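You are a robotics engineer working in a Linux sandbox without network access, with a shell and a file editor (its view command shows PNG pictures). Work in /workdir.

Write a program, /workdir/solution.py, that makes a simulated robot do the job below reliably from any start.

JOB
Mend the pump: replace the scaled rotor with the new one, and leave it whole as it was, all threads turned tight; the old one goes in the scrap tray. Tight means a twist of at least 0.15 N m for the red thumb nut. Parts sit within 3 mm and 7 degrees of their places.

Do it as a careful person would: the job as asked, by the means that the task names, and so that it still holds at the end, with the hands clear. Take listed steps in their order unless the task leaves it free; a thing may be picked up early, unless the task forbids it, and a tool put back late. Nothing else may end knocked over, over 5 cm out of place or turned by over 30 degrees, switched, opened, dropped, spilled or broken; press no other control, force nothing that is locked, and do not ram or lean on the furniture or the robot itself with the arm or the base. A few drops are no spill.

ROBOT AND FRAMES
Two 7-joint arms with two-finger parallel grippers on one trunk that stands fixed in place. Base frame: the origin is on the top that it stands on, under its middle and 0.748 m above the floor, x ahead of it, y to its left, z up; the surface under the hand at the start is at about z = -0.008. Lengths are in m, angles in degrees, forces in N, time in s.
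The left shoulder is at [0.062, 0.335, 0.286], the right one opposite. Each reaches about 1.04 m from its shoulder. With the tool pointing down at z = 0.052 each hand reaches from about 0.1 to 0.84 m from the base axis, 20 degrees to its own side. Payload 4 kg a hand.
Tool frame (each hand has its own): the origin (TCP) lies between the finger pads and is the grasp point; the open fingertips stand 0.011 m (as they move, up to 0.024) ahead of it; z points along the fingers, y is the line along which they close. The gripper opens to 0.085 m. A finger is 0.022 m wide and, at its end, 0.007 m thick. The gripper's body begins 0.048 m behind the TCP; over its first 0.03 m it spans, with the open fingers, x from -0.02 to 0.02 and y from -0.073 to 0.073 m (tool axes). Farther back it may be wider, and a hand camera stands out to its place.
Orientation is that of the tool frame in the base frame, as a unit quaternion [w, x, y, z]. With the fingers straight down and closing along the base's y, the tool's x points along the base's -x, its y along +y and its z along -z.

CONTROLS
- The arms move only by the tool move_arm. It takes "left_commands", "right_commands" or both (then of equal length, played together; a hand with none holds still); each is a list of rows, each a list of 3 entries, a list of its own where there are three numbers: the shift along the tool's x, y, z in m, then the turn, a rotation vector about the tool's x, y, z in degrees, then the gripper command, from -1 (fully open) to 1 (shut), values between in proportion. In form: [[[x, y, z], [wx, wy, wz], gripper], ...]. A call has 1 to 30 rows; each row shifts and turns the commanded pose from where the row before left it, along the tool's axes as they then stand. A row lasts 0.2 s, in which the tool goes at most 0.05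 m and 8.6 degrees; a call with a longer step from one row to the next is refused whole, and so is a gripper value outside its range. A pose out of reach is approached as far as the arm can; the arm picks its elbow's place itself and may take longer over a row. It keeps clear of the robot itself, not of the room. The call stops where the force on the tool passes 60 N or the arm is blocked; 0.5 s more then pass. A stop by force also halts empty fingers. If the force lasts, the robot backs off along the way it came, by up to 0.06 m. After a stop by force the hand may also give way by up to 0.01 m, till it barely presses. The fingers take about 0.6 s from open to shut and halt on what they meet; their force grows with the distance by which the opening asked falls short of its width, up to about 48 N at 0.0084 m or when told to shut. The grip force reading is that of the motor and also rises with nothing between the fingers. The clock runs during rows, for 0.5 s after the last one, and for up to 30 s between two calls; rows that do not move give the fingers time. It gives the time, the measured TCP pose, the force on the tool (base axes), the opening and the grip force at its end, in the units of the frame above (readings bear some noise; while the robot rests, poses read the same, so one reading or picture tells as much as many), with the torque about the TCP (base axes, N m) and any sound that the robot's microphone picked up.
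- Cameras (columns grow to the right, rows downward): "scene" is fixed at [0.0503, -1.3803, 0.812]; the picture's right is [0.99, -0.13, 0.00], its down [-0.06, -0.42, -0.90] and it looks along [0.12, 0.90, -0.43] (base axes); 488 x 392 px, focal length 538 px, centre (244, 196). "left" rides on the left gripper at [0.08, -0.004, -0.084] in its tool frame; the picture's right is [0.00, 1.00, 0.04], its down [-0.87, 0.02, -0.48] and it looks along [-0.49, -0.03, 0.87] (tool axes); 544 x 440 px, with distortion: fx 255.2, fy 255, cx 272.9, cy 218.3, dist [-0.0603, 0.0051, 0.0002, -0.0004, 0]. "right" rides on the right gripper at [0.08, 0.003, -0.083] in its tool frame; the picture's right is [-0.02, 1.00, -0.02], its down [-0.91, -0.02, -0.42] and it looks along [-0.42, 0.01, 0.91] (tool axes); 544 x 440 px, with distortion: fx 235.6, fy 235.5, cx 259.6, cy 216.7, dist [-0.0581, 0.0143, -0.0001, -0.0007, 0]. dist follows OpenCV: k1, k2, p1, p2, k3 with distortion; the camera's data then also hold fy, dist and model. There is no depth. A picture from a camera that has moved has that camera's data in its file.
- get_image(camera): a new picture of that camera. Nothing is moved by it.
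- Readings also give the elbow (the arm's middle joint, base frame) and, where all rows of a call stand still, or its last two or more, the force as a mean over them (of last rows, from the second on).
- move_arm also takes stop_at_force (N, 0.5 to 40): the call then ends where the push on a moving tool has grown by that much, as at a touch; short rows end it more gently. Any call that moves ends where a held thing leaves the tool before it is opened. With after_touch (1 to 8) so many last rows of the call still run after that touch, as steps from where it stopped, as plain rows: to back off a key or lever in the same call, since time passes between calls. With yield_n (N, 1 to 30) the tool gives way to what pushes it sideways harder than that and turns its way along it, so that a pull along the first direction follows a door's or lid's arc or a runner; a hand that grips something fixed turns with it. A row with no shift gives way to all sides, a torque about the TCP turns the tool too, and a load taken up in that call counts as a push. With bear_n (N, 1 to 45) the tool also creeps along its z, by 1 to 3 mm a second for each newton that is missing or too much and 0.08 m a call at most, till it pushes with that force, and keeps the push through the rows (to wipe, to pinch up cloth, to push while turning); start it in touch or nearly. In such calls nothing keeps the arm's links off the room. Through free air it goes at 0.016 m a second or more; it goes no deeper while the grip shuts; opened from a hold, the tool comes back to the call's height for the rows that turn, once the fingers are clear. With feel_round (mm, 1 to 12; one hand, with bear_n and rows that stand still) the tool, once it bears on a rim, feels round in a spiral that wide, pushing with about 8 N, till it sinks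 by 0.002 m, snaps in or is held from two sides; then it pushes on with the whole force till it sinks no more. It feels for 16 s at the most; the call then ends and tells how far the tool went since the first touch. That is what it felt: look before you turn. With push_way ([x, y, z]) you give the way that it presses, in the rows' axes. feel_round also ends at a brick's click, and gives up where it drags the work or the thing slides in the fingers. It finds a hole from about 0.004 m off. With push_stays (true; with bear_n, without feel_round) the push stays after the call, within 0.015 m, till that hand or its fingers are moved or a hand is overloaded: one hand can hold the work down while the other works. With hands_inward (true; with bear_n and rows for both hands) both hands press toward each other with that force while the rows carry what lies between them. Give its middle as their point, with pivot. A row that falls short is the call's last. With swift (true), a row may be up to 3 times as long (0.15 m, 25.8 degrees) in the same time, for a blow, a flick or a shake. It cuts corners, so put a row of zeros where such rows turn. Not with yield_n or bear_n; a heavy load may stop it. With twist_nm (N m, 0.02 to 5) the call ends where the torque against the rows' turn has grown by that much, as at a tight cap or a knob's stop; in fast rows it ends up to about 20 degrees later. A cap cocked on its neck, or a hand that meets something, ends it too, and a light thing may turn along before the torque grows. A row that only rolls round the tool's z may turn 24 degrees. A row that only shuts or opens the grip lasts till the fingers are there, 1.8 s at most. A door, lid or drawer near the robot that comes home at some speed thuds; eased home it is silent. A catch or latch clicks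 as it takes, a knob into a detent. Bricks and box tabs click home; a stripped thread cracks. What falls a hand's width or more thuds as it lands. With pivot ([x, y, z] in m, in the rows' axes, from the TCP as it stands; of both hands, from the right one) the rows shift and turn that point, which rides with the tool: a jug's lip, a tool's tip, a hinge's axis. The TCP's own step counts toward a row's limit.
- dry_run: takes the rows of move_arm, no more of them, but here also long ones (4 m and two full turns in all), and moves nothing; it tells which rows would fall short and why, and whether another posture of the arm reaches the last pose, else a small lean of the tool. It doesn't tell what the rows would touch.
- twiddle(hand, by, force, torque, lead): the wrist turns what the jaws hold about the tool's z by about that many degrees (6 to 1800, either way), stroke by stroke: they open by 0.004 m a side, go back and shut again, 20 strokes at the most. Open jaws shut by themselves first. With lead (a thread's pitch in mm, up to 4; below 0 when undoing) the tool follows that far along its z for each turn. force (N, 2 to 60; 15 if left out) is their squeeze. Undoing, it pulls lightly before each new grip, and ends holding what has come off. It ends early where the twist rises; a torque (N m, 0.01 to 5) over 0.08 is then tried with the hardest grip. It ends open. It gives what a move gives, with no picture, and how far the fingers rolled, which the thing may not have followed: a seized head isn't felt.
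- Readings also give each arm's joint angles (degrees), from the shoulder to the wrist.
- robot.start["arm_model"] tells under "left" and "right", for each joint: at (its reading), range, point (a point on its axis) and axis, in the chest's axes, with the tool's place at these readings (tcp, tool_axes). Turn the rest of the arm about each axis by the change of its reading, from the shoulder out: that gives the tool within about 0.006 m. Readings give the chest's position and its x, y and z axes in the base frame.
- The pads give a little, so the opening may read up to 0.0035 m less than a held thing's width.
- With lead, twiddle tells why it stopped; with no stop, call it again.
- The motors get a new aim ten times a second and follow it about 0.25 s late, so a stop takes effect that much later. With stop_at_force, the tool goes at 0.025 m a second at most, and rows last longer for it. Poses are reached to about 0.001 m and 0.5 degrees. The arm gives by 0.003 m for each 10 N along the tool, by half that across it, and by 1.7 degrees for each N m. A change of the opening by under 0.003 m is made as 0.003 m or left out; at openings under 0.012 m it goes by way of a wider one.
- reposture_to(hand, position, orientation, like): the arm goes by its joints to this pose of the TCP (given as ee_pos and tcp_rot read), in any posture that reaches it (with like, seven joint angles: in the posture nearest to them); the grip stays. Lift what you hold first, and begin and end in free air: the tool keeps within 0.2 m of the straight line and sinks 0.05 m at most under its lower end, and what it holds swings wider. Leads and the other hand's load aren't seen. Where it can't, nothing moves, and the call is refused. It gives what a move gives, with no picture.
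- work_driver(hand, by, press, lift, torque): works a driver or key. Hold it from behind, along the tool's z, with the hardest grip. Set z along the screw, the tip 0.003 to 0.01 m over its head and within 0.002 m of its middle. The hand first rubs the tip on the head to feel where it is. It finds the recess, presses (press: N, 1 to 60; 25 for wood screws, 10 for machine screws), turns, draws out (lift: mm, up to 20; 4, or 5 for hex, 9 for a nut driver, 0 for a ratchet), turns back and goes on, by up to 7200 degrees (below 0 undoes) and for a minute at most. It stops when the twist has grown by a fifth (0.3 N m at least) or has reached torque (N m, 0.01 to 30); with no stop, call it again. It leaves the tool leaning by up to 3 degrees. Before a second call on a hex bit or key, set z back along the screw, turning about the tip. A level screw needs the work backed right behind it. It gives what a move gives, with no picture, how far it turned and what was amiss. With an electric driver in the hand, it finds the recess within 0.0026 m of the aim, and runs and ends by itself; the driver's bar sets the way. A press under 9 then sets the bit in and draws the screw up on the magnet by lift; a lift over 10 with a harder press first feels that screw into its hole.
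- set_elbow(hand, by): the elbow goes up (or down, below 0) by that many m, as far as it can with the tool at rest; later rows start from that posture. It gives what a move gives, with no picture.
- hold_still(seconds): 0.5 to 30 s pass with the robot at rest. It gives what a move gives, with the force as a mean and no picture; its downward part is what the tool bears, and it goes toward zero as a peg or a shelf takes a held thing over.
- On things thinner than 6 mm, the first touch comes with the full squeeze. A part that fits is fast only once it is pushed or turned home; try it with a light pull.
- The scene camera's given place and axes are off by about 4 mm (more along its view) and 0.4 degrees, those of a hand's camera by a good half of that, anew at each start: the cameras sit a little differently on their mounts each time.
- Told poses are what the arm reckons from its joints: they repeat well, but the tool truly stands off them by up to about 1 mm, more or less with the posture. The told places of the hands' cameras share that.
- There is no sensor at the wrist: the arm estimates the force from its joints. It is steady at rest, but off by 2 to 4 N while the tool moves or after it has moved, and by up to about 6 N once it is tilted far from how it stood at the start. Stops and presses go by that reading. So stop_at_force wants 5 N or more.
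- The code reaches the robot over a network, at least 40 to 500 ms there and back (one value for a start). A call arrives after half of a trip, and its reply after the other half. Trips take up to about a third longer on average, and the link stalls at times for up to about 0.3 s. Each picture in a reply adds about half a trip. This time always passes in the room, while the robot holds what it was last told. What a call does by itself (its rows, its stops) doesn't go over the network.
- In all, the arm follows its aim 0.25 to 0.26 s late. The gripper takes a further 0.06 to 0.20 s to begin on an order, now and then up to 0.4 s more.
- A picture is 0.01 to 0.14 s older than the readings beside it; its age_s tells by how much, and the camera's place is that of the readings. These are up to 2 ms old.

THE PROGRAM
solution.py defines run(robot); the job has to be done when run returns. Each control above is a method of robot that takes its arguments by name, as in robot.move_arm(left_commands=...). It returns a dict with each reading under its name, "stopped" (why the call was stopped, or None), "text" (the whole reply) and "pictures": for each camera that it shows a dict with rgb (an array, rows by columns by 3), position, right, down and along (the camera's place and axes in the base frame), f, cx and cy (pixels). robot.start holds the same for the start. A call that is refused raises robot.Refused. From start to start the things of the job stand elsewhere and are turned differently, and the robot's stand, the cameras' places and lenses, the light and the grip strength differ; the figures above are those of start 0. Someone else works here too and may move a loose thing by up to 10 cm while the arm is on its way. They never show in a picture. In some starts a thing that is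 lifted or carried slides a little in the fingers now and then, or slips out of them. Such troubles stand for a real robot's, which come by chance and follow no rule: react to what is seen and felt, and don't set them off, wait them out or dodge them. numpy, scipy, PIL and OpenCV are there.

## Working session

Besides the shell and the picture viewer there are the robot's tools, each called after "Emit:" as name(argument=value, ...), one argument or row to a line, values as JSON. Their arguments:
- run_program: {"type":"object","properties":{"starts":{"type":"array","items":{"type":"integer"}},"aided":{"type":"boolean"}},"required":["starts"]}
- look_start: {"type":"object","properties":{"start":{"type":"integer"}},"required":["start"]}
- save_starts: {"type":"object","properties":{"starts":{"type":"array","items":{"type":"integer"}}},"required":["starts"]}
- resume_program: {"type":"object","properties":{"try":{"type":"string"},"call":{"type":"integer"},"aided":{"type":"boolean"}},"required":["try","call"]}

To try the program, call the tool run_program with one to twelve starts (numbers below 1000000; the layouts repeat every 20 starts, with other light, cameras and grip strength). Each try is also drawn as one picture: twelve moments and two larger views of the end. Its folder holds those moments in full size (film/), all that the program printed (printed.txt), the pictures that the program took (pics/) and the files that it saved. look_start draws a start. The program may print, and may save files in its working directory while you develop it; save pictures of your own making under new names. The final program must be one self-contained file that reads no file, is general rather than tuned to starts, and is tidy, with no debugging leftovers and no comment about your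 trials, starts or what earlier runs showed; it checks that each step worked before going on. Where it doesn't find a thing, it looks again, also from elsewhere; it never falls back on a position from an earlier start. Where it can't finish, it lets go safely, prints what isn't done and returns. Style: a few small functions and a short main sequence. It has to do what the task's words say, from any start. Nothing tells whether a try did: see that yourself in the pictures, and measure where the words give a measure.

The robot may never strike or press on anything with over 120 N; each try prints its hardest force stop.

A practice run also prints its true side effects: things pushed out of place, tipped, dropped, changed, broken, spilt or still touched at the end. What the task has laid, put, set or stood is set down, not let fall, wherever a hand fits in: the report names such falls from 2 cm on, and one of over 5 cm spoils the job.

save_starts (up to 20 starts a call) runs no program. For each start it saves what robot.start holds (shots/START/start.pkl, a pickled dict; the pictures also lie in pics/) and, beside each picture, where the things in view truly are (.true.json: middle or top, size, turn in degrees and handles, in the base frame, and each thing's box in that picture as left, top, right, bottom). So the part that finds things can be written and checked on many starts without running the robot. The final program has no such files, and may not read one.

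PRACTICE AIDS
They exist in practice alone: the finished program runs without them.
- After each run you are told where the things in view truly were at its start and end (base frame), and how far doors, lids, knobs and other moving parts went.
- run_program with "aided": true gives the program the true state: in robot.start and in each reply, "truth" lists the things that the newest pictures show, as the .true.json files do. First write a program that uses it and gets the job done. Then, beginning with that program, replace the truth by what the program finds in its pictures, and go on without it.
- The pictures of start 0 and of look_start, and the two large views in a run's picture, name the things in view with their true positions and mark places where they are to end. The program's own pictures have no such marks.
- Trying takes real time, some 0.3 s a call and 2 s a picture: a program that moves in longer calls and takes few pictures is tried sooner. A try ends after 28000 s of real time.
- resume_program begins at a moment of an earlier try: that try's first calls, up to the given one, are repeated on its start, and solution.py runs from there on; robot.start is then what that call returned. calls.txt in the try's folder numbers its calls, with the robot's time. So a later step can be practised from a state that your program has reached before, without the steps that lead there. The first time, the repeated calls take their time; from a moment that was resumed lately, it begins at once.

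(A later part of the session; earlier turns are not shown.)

View /workdir/pics/a.png

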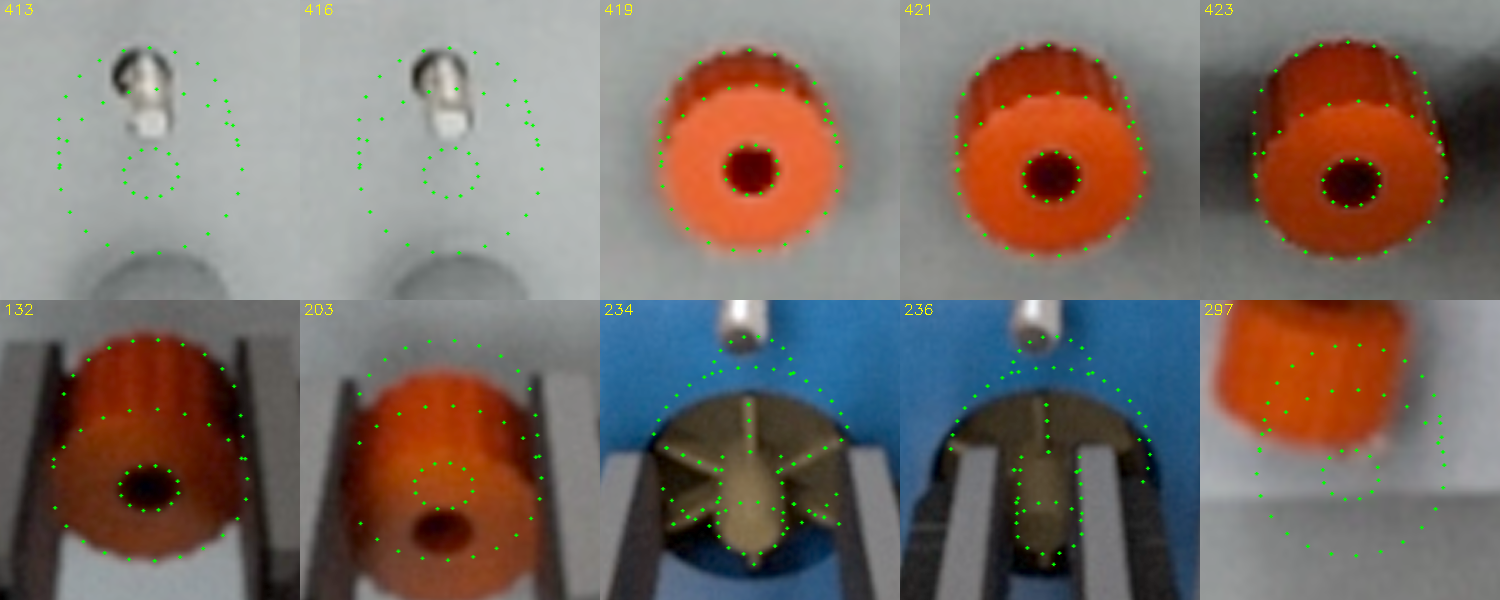

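```bash
cd /workdir && ls && wc -l src/*.py && cat src/a_geom.py && cat src/b_view.py
```

```text
dev
lay.py
pics
runs
shots
solution.py
src
start0
  199 src/a_geom.py
  166 src/b_view.py
   85 src/c_map.py
  118 src/d_hand.py
  341 src/e_job.py
   39 src/z_dev.py
  948 total
"""Mends the cooler pump: takes it apart, swaps the scaled rotor for the new one and builds it up again."""
from dataclasses import dataclass, replace
from functools import cached_property

import cv2
import numpy as np
from scipy import ndimage
from scipy.spatial.transform import Rotation

inv = np.linalg.inv
norm = np.linalg.norm


class Trouble(Exception):
    """A step that did not work."""


# ---------------------------------------------------------------- poses (4 x 4 matrices)

def frame(place=(0, 0, 0), yaw=0.0, pitch=0.0, roll=0.0):
    pose = np.eye(4)
    if yaw or pitch or roll:
        pose[:3, :3] = Rotation.from_euler("ZYX", [yaw, pitch, roll], degrees=True).as_matrix()
    pose[:3, 3] = place
    return pose


def nudge(change):
    """The pose for a shift (m) and a rotation vector (degrees)."""
    pose = np.eye(4)
    pose[:3, :3] = cv2.Rodrigues(np.radians(change[3:6]))[0]
    pose[:3, 3] = change[:3]
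    return pose


def carried(pose, points):
    return np.asarray(points) @ pose[:3, :3].T + pose[:3, 3]


def raised(pose, by):
    return frame((0, 0, by)) @ pose


def at_height(pose, z):
    return raised(pose, z - pose[2, 3])


def bearing(vectors):
    return np.degrees(np.arctan2(vectors[..., 1], vectors[..., 0]))


def heading(poses):
    """Where the x axis points on the table, however far the pose is pitched."""
    return bearing(poses[..., :3, 1] * np.sign(poses[..., 2, 2:3] + 0.2)) - 90


def wrapped(angle, period=360):
    return (angle + period / 2) % period - period / 2


def turn_vector(pose):
    return Rotation.from_matrix(pose[:3, :3]).as_rotvec(degrees=True)


def distance(a, b):
    return norm(a[:3, 3] - b[:3, 3])


def tilt(pose):
    return np.degrees(np.arccos(np.clip(pose[2, 2], -1, 1)))


def grid(middle, reach, step):
    """A level square of points round the middle."""
    offsets = np.arange(-reach, reach + step / 2, step)
    return np.stack(np.meshgrid(offsets, offsets, [0], indexing="ij"), -1)[:, :, 0] + middle


# ---------------------------------------------------------------- shapes

class Prism:
    """An upright block with rounded corners, or a hole of that form. Sizes are given in mm."""

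    def __init__(self, length, width, bottom, top, corner=0, x=0, y=0, yaw=0, hole=False):
        self.sizes, self.yaw, self.blade = np.array([length, width, bottom, top, corner, x, y]), yaw, width == 0
        self.corner, self.bottom, self.top, self.hole = corner / 1e3, bottom / 1e3, top / 1e3, hole
        self.core = np.array([length, width]) / 2e3 - self.corner
        self.pose = frame((x / 1e3, y / 1e3, 0), yaw)
        angles = np.radians(np.arange(1, 362, 2))
        self.outward = np.c_[np.cos(angles), np.sin(angles)]
        self.border = np.sign(self.outward) * self.core + self.corner * self.outward
        run = np.r_[0, np.cumsum(norm(np.diff(self.border, axis=0), axis=1))]
        count = int(np.clip(run[-1] / 0.003, 12, 56))
        marks = (np.arange(count) + 0.5) / count * run[-1]
        self.rim, ahead = (np.stack([np.interp(m, run, c) for c in self.border.T], 1) for m in (marks, marks + 1e-6))
        self.along = (ahead - self.rim) / 1e-6

    def scaled(self, by):
        return Prism(*self.sizes * by, self.yaw, self.hole)

    def hides(self, points, eye):
        """Which of the points lie behind the block as seen from the eye."""
        points, eye = carried(inv(self.pose), points), carried(inv(self.pose), eye)
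        rays = (eye - points) / norm(eye - points, axis=1, keepdims=True)
        ends = np.clip(([self.bottom, self.top] - points[:, 2:]) / (rays[:, 2:] + 1e-12), 5e-4, 2)
        axis = -(points * rays)[:, :2].sum(1, keepdims=True) / (1.000001 - rays[:, 2:] ** 2)
        steps = np.c_[np.linspace(*ends.T, 12, axis=1), np.maximum(axis, 5e-4)]
        on_rays = points[:, None] + rays[:, None] * steps[..., None]
        beyond = np.abs(on_rays[..., :2]) - self.core
        depth = self.corner - norm(np.maximum(beyond, 0), axis=2) - np.minimum(beyond.max(2), 0)
        level = (on_rays[..., 2] > self.bottom - 1e-6) & (on_rays[..., 2] < self.top + 1e-6)
        return ((depth > 1e-4) & level).any(1)

    def edges(self, eye):
        """The edges that face the eye. A row holds a point, the edge's direction, and 1 on a thin bright blade."""
        eye = carried(inv(self.pose), eye)
        away, walled = eye[:2] - self.rim, self.top > self.bottom and not self.hole
        facing = (away[:, 0] * self.along[:, 1] > away[:, 1] * self.along[:, 0]) & walled
        rows = [np.insert(np.c_[self.rim, self.along], [2, 4], [z, 0], axis=1)[facing | is_open]
                for z, is_open in ((self.top, eye[2] > self.top), (self.bottom, eye[2] < self.bottom))]
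        grazed = np.diff(((eye[:2] - self.border) * self.outward).sum(1) > 0) & walled
        rows = np.vstack(rows + [(*point, z, 0, 0, 1) for point in self.border[1:][grazed]
                                 for z in np.arange(self.bottom + 0.002, self.top, 0.004)])
        return np.c_[carried(self.pose, rows[:, :3]), rows[:, 3:] @ self.pose[:3, :3].T, np.full(len(rows), self.blade)]


def disc(diameter, bottom, top, **more):
    return Prism(diameter, diameter, bottom, top, diameter / 2, **more)


def hidden(points, eye, prisms):
    return np.any([prism.hides(points, eye) for prism in prisms if not (prism.hole or prism.blade)], axis=0)


def outline(shape):
    """Points on the upper and lower rims of a shape's blocks."""
    return np.vstack([carried(p.pose, np.insert(p.rim, 2, z, axis=1)) for p in shape if not p.hole for z in (p.bottom, p.top)])


def fingertip(gap):
    """How far the fingertips stand ahead of the TCP at this opening."""
    return np.sqrt(0.0571 ** 2 - (gap / 2 - 0.0049) ** 2) - 0.0327


def gripper_shape(gap):
    tip, half = fingertip(gap) * 1e3, gap * 500
    pads = [Prism(23, 8, tip - 40, tip + 1, y=side * (half + 4.5)) for side in (-1, 1)]
    links = [Prism(30, 36, -70, tip - 36, y=side * (half + 19)) for side in (-1, 1)]
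    return pads + links + [Prism(50, 146, -90, -50)]


# ---------------------------------------------------------------- the things of the job

@dataclass(eq=False)
class Part:
    """Lengths are those of a pump of nominal size; colours are ranges of brightness, green / red and blue / red."""
    name: str
    shape: list
    colour: tuple
    symmetry: float            # it looks the same when turned by this angle
    width: float = 0.0         # where the fingers take it
    hold: float = 0.0          # height of the fingertips above its foot
    entry: float = 0.0         # how far it slides down into its seat
    seat: np.ndarray = None    # where it belongs
    pose: np.ndarray = None    # where it was last seen
    least: float = 0.2         # the likeness at which it counts as seen
    squeeze: float = 0.010     # by how much the jaws aim under its width

    def sized(self, pump, size):
        return replace(self, shape=[prism.scaled(size) for prism in self.shape], width=self.width * size,
                       hold=self.hold * size, entry=self.entry * size, seat=pump @ frame(self.seat[:3, 3] * size))


BLACK = (0.0, 0.6, 0.55), (0.85, 1.4, 1.5)
GREY = (0.45, 0.8, 0.75), (1.7, 1.2, 1.3)
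PALE = (0.7, 0.85, 0.8), (4.0, 1.2, 1.35)
RED = (0.15, 0.0, 0.0), (4.0, 0.62, 0.55)
ORANGE = (0.4, 0.2, 0.0), (4.0, 0.8, 0.68)
YELLOW = (0.25, 0.66, 0.0), (4.0, 1.15, 0.62)
BROWN = (0.1, 0.55, 0.0), (4.0, 0.97, 0.8)
ROUND = 15

ROTOR_SHAPE = [disc(17.5, 0.5, 30), disc(36, 32, 32), disc(10.5, 31, 52.3)] + [Prism(35, 0, 41, 41, yaw=a) for a in (0, 60, 120)]
COVER_SHAPE = [Prism(102.6, 49, 0, 5.8), disc(21.5, 5.8, 22.5), disc(15, 0, 22.5, hole=True),
               disc(8, 0, 5.8, x=38, hole=True), disc(8, 0, 5.8, x=-38, hole=True)]
STRAINER = Part("strainer", [Prism(114.4, 59.2, 0, 41)], BLACK, 180, 0.0595, 0.018, 0.035, frame((0, 0, 0.051)))
RING = Part("filter ring", [disc(43, 0, 18.5), disc(23.3, 0, 18.5, hole=True)], YELLOW, ROUND, 0.043, 0.003, 0.017,
            frame((0, 0, 0.0655)), squeeze=0.0016)
NUTS = [Part("thumb nut", [disc(22.2, 1.5, 14.8), disc(6.7, 0, 14.8, hole=True)], RED, ROUND, 0.0222, 0.003, 0.014,
             frame((x, 0, 0.0652))) for x in (0.038, -0.038)]
COVER = Part("cover", COVER_SHAPE, PALE, 180, 0.0217, 0.009, 0.02, frame((0, 0, 0.059)))
OLD_ROTOR = Part("scaled rotor", ROTOR_SHAPE, BROWN, 60, 0.0113, 0.0435, 0.042, frame((0, 0, 0.0175)))
NEW_ROTOR = replace(OLD_ROTOR, name="new rotor", colour=PALE)
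TRAY = Part("scrap tray", [Prism(125, 97, 24, 24, 10)], ORANGE, 180)
BODY = Part("pump body", [Prism(110, 60, 0, 80), Prism(160, 22, 0, 4), Prism(12, 116, 20, 40)], BLACK, 180, seat=frame())
PUMP_HEIGHT = 0.092
TRAY_FLOOR = 0.004
THREAD_PITCH = 0.00125
THREAD_LENGTH = 0.007


# ---------------------------------------------------------------- seeing

class Camera:
    """What all pictures of the hand camera share: the error of its mount and the colour of the table."""

    def __init__(self):
        self.error, self.greys = np.zeros(6), []


class View:
    """A picture of the hand camera, with the pose of the tool when it was taken."""

    def __init__(self, camera, picture, tool, gap):
        self.camera, self.tool, self.gripper = camera, tool, gripper_shape(gap)
        self.told = frame(picture["position"])
        self.told[:3, :3] = Rotation.from_matrix(np.c_[picture["right"], picture["down"], picture["along"]]).as_matrix()
        self.focal = np.array([picture["f"], picture.get("fy", picture["f"])])
        self.centre = np.array([picture["cx"], picture["cy"]])
        self.lens = picture.get("dist", np.zeros(5))
        self.rgb = cv2.GaussianBlur(np.asarray(picture["rgb"], np.float32), (0, 0), 0.8)
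        self.light = cv2.GaussianBlur(np.asarray(picture["rgb"], np.float32) ** 2, (0, 0), 0.8)
        slopes = (cv2.Scharr(self.rgb, -1, 1, 0) + 1j * cv2.Scharr(self.rgb, -1, 0, 1)) / 32
        self.busy = ndimage.gaussian_filter((np.abs(slopes) ** 2).sum(2), 0.8)
        self.grain = ndimage.gaussian_filter((slopes ** 2).sum(2), 0.8) / (self.busy + 16)
        camera.greys.append(np.median(self.rgb[:len(self.rgb) // 2], axis=(0, 1)))

    @property
    def pose(self):
        return self.told @ nudge(self.camera.error)

    @cached_property
    def bare(self):
        """The bare table: the largest smooth patch of its colour."""
        smooth = (self.busy < 4 * np.percentile(self.busy, 40) + 6) & self.coloured(GREY)
        specks = ndimage.label(~smooth)[0]
        smooth |= (np.bincount(specks.ravel()) < 12)[specks]
        patches = ndimage.label(ndimage.binary_erosion(smooth, iterations=7, border_value=1))[0]
        largest = np.bincount(patches.ravel(), minlength=2)[1:].argmax() + 1
        return ndimage.binary_dilation(patches == largest, iterations=7)

    def coloured(self, colour):
        red, green, blue = np.moveaxis((self.rgb + 1) / np.median(self.camera.greys, axis=0), -1, 0)
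        return cv2.inRange(np.dstack([np.maximum(red, blue), green / red, blue / red]), *colour) > 0

    def pixels(self, points):
        """Where points show in the picture, as column + 1j * row."""
        x, y, z = np.moveaxis(carried(inv(self.pose), points), -1, 0)
        ray = (x + 1j * y) / np.maximum(z, 1e-3)
        k1, k2, p1, p2, k3 = self.lens
        r2 = np.minimum(np.abs(ray) ** 2, 3.5)
        ray = ray * (1 + r2 * (k1 + r2 * (k2 + r2 * k3)) + 2 * (p2 * ray.real + p1 * ray.imag)) + (p2 + 1j * p1) * r2
        return ray.real * self.focal[0] + self.centre[0] + 1j * (ray.imag * self.focal[1] + self.centre[1])

    def trace(self, edges, pose):
        """The pixels of edge points and the unit steps across the edges."""
        here = self.pixels(carried(pose, edges[:, :3]))
        along = self.pixels(carried(pose, edges[:, :3] + 1e-4 * edges[:, 3:6])) - here
        return here, 1j * along / (np.abs(along) + 1e-12)

    def facing_edges(self, shape, pose):
        eye = carried(inv(pose), self.pose[:3, 3])
        edges = np.vstack([prism.edges(eye) for prism in shape])
        return edges[~hidden(edges[:, :3], eye, shape)]

    def visible_edges(self, shape, pose):
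        edges = self.facing_edges(shape, pose)
        return edges[self.shows(carried(pose, edges[:, :3]))]

    def shows(self, points):
        """Which points lie in the picture and not behind the gripper."""
        behind = hidden(carried(inv(self.tool), points), carried(inv(self.tool), self.pose[:3, 3]), self.gripper)
        return sample(np.ones(self.grain.shape, bool), self.pixels(points)) & ~behind

    def edges_near(self, edges, pose, reach):
        """By how many pixels the picture's edge misses each edge point, and how distinct it is (0 to 1)."""
        pixels, across = self.trace(edges, pose)
        steps = np.arange(-reach - 2, reach + 2.1, 0.5)
        line = (pixels[:, None] + across[:, None] * steps).astype(np.complex64)
        light = cv2.remap(self.light, line.real.copy(), line.imag.copy(), cv2.INTER_CUBIC, borderMode=cv2.BORDER_REPLICATE)
        light /= np.sqrt(4 * light.mean(1, keepdims=True).clip(0) + 400)
        crest = norm(np.maximum(light[:, 3:-3] - (light[:, :-6] + light[:, 6:]) / 2, 0), axis=2)
        slope = np.where(edges[:, 6:], 2 * crest, norm(light[:, 4:-2] - light[:, 2:-4], axis=2))
        before, peak, after = slope[:, :-2], slope[:, 1:-1], slope[:, 2:]
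        clear = ((peak > before) & (peak >= after)) * peak ** 2 / (peak ** 2 + 100)
        best = np.arange(len(pixels)), np.argmax(clear * np.exp(-(steps[4:-4] / reach) ** 2), axis=1)
        fine = 0.25 * (after - before)[best] / np.maximum((2 * peak - before - after)[best], 1e-3)
        return steps[4:-4][best[1]] + np.clip(fine, -0.25, 0.25), clear[best]


def sample(image, pixels):
    """The image's values at these pixels, and zero outside it."""
    columns, rows = np.rint(pixels.real).astype(int), np.rint(pixels.imag).astype(int)
    inside = (columns >= 2) & (columns < image.shape[1] - 2) & (rows >= 2) & (rows < image.shape[0] - 2)
    return image[rows * inside, columns * inside] * inside


def fit(shape, pose, views, slack, reaches=(5, 3, 2, 1.5), camera_slack=(0,) * 6):
    """Moves a shape until its edges lie on those in the views.

    slack tells how far it may shift (m) and turn (degrees) along level axes, and by what share it may grow.
    With camera_slack the error of the camera's mount is corrected as well.
    """
    camera, slack = views[0].camera, np.r_[slack, camera_slack]
    axes, error = frame(pose[:3, 3], heading(pose)), camera.error
    moves = np.diag(slack)[slack > 0]
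    amounts = np.zeros(len(moves))

    def apply(amounts):
        change = amounts @ moves
        camera.error = error + change[7:]
        return axes @ nudge(change) @ np.diag([1 + change[6]] * 3 + [1]) @ inv(axes) @ pose

    def traced(now):
        return np.hstack([view.trace(edges, now) for view, edges in seen])

    for reach in reaches:
        now = apply(amounts)
        seen = [(view, edges) for view in views if len(edges := view.visible_edges(shape, now))]
        if not seen:
            break
        miss, clear = np.hstack([view.edges_near(edges, now, reach) for view, edges in seen])
        here, across = traced(now)
        rates = np.array([((traced(apply(amounts + unit / 100))[0] - here) / across).real * 100 for unit in np.eye(len(moves))])
        step = np.zeros(len(moves))
        for _ in range(4):
            weighted = rates * clear / (1 + ((miss - step @ rates) / (0.3 * reach)) ** 2)
            step = np.linalg.solve(weighted @ rates.T + np.eye(len(moves)), weighted @ miss - amounts)
        amounts = amounts + step
    return apply(amounts)


def likeness(part, pose, views):
    """How well the views show the part at this pose, from 0 to 1, by its edges and its colour."""
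    total, count = 0.0, 8
    for view in views:
        edges = view.visible_edges(part.shape, pose)
        if len(edges) > 8:
            pixels, across = view.trace(edges, pose)
            miss, clear = view.edges_near(edges, pose, 2)
            inside = pixels.mean() + np.outer([0.5, 0.75], pixels - pixels.mean())
            hue = min(1.0, 2 * sample(view.coloured(part.colour), inside).mean())
            total += hue * np.sum((sample(view.grain, pixels) / across ** 2).real * np.exp(-miss ** 2 / 2) * (clear > 0))
            count += len(edges)
    return total / count


def guesses(part, view, cells, rests):
    """The few poses, each one of the rests at one of the cells, at which the view looks most like the part."""
    middle = carried(rests[0], outline(part.shape)).mean(0) * [0, 0, 1]
    hint = ndimage.uniform_filter(1.0 * (view.coloured(part.colour) & ~view.bare), 13)
    cells = cells[sample(hint, view.pixels(cells + middle)) > 0.15]
    cells = cells[view.shows(cells + middle)]
    tiles = np.floor(cells[:, :2] / 0.08) @ [1, 1000]
    found = []
    for tile in (cells[tiles == key] for key in np.unique(tiles)):
        scores = []
        for rest in rests:
            edges = view.facing_edges(part.shape, frame(tile.mean(0)) @ rest)[::2]
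            across = view.trace(edges, frame(tile.mean(0)) @ rest)[1]
            grain = sample(view.grain, view.pixels(tile[:, None] + carried(rest, edges[:, :3])))
            scores.append((grain / across ** 2).real.mean(1))
        rest, cell = np.unravel_index(np.argmax(scores), np.shape(scores))
        found.append((np.max(scores), frame(tile[cell]) @ rests[rest]))
    return [pose for score, pose in sorted(found, key=lambda guess: -guess[0])[:3] if score > 0.15]
```

```bash
cd /workdir && cat src/c_map.py && cat src/d_hand.py
```

```text
def spot_strainer(views):
    """The strainer's pose, grown to the pump's size, if at least two views agree on it."""
    lid = replace(STRAINER, shape=[Prism(112, 58, 41, 41)])
    cells = grid((0.42, 0, 0.045), 0.42, 0.005).reshape(-1, 3)
    cells = cells[sum(sample(view.bare, view.pixels(cells + [0, 0, 0.02])) for view in views) < 2]
    rests = [frame(yaw=yaw) for yaw in range(0, 180, 6)]
    best, found = 0.42, None
    for guess in [guess for view in views[-2:] for guess in guesses(lid, view, cells, rests)]:
        pose = fit(STRAINER.shape, guess, views, (0.01, 0.01, 0.008, 0, 0, 5, 0.05), (8, 5, 3, 2))
        scores = [likeness(STRAINER, fit(STRAINER.shape, pose, [view], (0.002, 0.002, 0.002, 0, 0, 0, 0)), [view]) for view in views]
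        if sorted(scores)[-2] > best and 0.8 < norm(pose[:, 0]) < 1.2 and abs(pose[2, 3] - 0.045) < 0.03:
            best, found = sorted(scores)[-2], pose
    return found


# ---------------------------------------------------------------- the table and the room on it

class Table:
    """Knows how high things stand on the table, and so where there is room for the hand and for parts."""

    CELL = 0.005
    LEVELS = np.arange(0, 0.13, 0.02)

    def __init__(self, z, posts, parts):
        self.z, self.posts, self.parts = z, posts, parts
        self.cells = grid((0.4, 0, z), 0.6, self.CELL)
        self.votes = np.zeros((len(self.LEVELS), *self.cells.shape[:2]))

    def add(self, view):
        """Wherever a view shows bare table, nothing stands in its line of sight."""
        self.votes += [sample(view.bare, view.pixels(self.cells + [0, 0, level])) for level in self.LEVELS]

    def index(self, points):
        places = np.rint((points[..., :2] - self.cells[0, 0, :2]) / self.CELL).astype(int)
        return tuple(np.moveaxis(places.clip(0, len(self.cells) - 1), -1, 0))

    def others(self, part):
        return [other for other in self.parts if other is not part and other.pose is not None]

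    def taken(self, leaving_out):
        """For each level, the cells in which something stands or may stand."""
        unknown = np.logical_and.accumulate(self.votes < 2)
        known = np.zeros_like(unknown)
        for part in self.others(None):
            points = carried(part.pose, outline(part.shape))
            hull = cv2.convexHull(np.int32(np.c_[self.index(points)[::-1]]))
            footprint = cv2.fillConvexPoly(np.zeros(known.shape[1:]), hull, 1) > 0
            below = self.LEVELS < points[:, 2].max() - self.z
            unknown[~below] &= ndimage.distance_transform_edt(~footprint) * self.CELL > 0.03
            known[below] |= footprint & (part is not leaving_out)
        for post in self.posts:
            known |= norm(self.cells[..., :2] - post, axis=2) < 0.055
        return known | unknown

    def open_cells(self, middle, reach, step):
        """The points round the middle at which nothing big and tall stands."""
        cells = grid((*middle[:2], self.z), reach, step)
        return cells[ndimage.distance_transform_edt(self.votes.max(0) == 0)[self.index(cells)] * self.CELL < 0.04]

    def crowding(self, poses, balls, leaving_out):
        """By how much balls (x, y, z, radius) that ride with each pose come too near to things."""
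        room = np.array([ndimage.distance_transform_edt(~level) - ndimage.distance_transform_edt(level)
                         for level in self.taken(leaving_out)]) * self.CELL
        middles = np.swapaxes(poses[..., :3, :3] @ balls[:, :3].T + poses[..., :3, 3:], -1, -2)
        levels = np.digitize(middles[..., 2] - balls[:, 3] / 2 - self.z, self.LEVELS[1:])
        return (balls[:, 3] + 0.025 - room[(levels, *self.index(middles))]).clip(0)

    def beyond_known(self, points):
        """How far points lie outside the things that are known to stand on the table."""
        hull = cv2.convexHull(np.float32([*self.posts, *(part.pose[:2, 3] for part in self.others(None))]))
        return np.array([max(0, -cv2.pointPolygonTest(hull, tuple(point[:2]), True)) for point in points])


def locate(part, views, table, middle, reach):
    """Where the part stands within reach of the middle, or None."""
    cells = table.open_cells(middle, reach, 0.0025 if part.symmetry < 180 else 0.004)
    rests = [frame(yaw=yaw) for yaw in range(0, part.symmetry, {ROUND: ROUND, 60: 10, 180: 6}[part.symmetry])]
    found = [fit(part.shape, guess, views, (0.004, 0.004, 0.0005, 0, 0, 6 * (part.symmetry != ROUND), 0))
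             for view in views for guess in guesses(part, view, cells, rests)]
    found = [pose for pose in found if all(distance(pose, other.pose) > 0.015 for other in table.others(part) if other.width)]
    scores = [likeness(part, pose, views) for pose in found]
    note('locate', part.name, [(round(float(a), 2), q[:3, 3].round(3)) for a, q in sorted(zip(scores, found), key=lambda x: -x[0])[:4]])
    return found[np.argmax(scores)] if max(scores, default=0) > 0.25 else None


# ---------------------------------------------------------------- the hand

FULL_GAP = 0.085
WRIST = 0.309


def pointing_down(place, facing, lean=0.0):
    """The tool pose at a place, with the camera's side facing that way."""
    return frame(place, facing, lean, 180)


def between(start, end, count):
    """So many evenly spaced poses, the last one at the end."""
    turn = turn_vector(inv(start) @ end)
    return [frame((end - start)[:3, 3] * share) @ start @ nudge(np.r_[0, 0, 0, turn * share])
            for share in np.arange(1, count + 1) / count]


class Hand:
    def __init__(self, robot, side):
        self.robot, self.side, self.camera, self.opening = robot, side, Camera(), FULL_GAP
        self.shoulder = np.add(robot.start["arm_model"][side]["point"][1], robot.start["chest position"])
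        self.read(robot.start)

    def read(self, reply):
        self.pose = frame(reply[self.side + "_ee_pos"])
        self.pose[:3, :3] = Rotation.from_quat(np.roll(reply[self.side + "_tcp_rot"], -1)).as_matrix()
        self.gap, self.force = reply[self.side + "_finger_gap"], np.array(reply[self.side + "_force"])
        self.joints, self.text = reply[self.side + "_joint angles"], reply["text"]

    def play(self, steps, **options):
        """Makes steps, each given in the tool's axes. Tells why the arm stopped early, if it did."""
        grip = float(np.clip(1 - 2 * self.opening / FULL_GAP, -1, 1))
        rows = [[step[:3, 3].tolist(), turn_vector(step).tolist(), grip] for step in steps]
        for first in range(0, len(rows), 30):
            reply = self.robot.move_arm(**{self.side + "_commands": rows[first:first + 30]}, **options)
            self.read(reply)
            if reply["stopped"]:
                return reply["stopped"]
        return None

    def move(self, *goals, pace=0.04, **options):
        poses = [self.pose]
        for goal in goals:
            count = max(distance(poses[-1], goal) / pace, norm(turn_vector(inv(poses[-1]) @ goal)) / 8, 0.1)
            poses += between(poses[-1], goal, int(np.ceil(count)))
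        return self.play([inv(a) @ b for a, b in zip(poses, poses[1:])] + [frame()] * 2, **options)

    def go(self, *goals, **options):
        """A move that must not be stopped."""
        if stopped := self.move(*goals, **options):
            raise Trouble(stopped)

    def lower(self, *goals, force=6):
        """Moves gently and tells whether the tool touched something on the way."""
        stopped = self.move(*goals, pace=0.004, stop_at_force=force)
        if stopped and "left" in stopped.replace("left hand", ""):
            raise Trouble(stopped)
        return bool(stopped)

    def roll(self, angle, lead=0.0, pace=11, **options):
        """Rolls the tool about its own axis, going ahead by the lead for each turn."""
        count = max(1, int(np.ceil(abs(angle) / pace)))
        return self.play([frame((0, 0, lead * angle / 360 / count), angle / count)] * count, **options)

    def jaws(self, opening):
        self.opening = opening
        self.play([frame()])

    def look(self):
        return View(self.camera, self.robot.get_image(camera=self.side)["pictures"][self.side], self.pose, self.gap)

    def outward(self, places):
        return bearing(places - self.shoulder)

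    def twist(self, poses):
        """How far the wrist is rolled from its middle at these poses."""
        return wrapped(heading(poses) - self.outward(poses[..., :3, 3] - WRIST * poses[..., :3, 2]))

    def twisted(self, place, twist):
        return pointing_down(place, self.outward(place) + twist)

    def strain(self, poses):
        """By how much the poses lie beyond the arm's easy reach."""
        stretch = norm(poses[..., :3, 3] - WRIST * poses[..., :3, 2] - self.shoulder, axis=-1)
        return (0.262 - stretch).clip(0) + (stretch - 0.715).clip(0) + (np.abs(self.twist(poses)) - 150).clip(0) / 1e3

    def over(self, place, z, twist):
        """A pose to look from, as nearly above the place as the arm reaches with ease."""
        away = np.r_[place[:2] - self.shoulder[:2], 0]
        reach = np.clip(norm(away), 0.26, np.interp(z, [0.15, 0.35], [0.66, 0.55]))
        return self.twisted(self.shoulder * [1, 1, 0] + away / norm(away) * reach + [0, 0, z], twist)

    def swing(self, goal, bend=0.0):
        """Poses on a way to the goal, bent sideways, along which the wrist does not roll through its stop."""
        line, start, end = goal[:3, 3] - self.pose[:3, 3], self.twist(self.pose), self.twist(goal)
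        start = self.joints[6] + wrapped(start - self.joints[6])
        turn = end - start + wrapped(heading(goal) - end - heading(self.pose) + start)
        sideways = np.cross(line, [0, 0, 1]) / (norm(line) + 1e-9) * bend
        count = int(max((norm(line) + 2 * abs(bend)) / 0.036, abs(turn) / 7.5)) + 1
        shares = np.arange(1, count + 1) / count
        leans = between(frame(-self.pose[:3, 3]) @ self.pose, frame(yaw=-turn) @ frame(-goal[:3, 3]) @ goal, count)
        return np.array([frame(self.pose[:3, 3] + line * share + sideways * np.sin(np.pi * share), turn * share) @ lean
                         for share, lean in zip(shares, leans)])


def hand_balls(gap):
    """Balls (x, y, z, radius) in the tool's axes that stand for fingers, knuckles, body, wrist and camera."""
    return np.array([(0, side * (gap / 2 + out), z, radius) for side in (-1, 1)
                     for out, z, radius in ((0.004, 0.01, 0.012), (0.02, -0.035, 0.022))]
                    + [(0, 0, -0.1, 0.05), (0, 0, -0.2, 0.05), (0.085, 0, -0.1, 0.04)])


def park(hand):
    """Lifts the idle hand high out of the other one's way."""
    hand.go(raised(hand.pose, 0.1), pointing_down(hand.shoulder + [0.38, -0.02, 0.33], 180, 30))
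```

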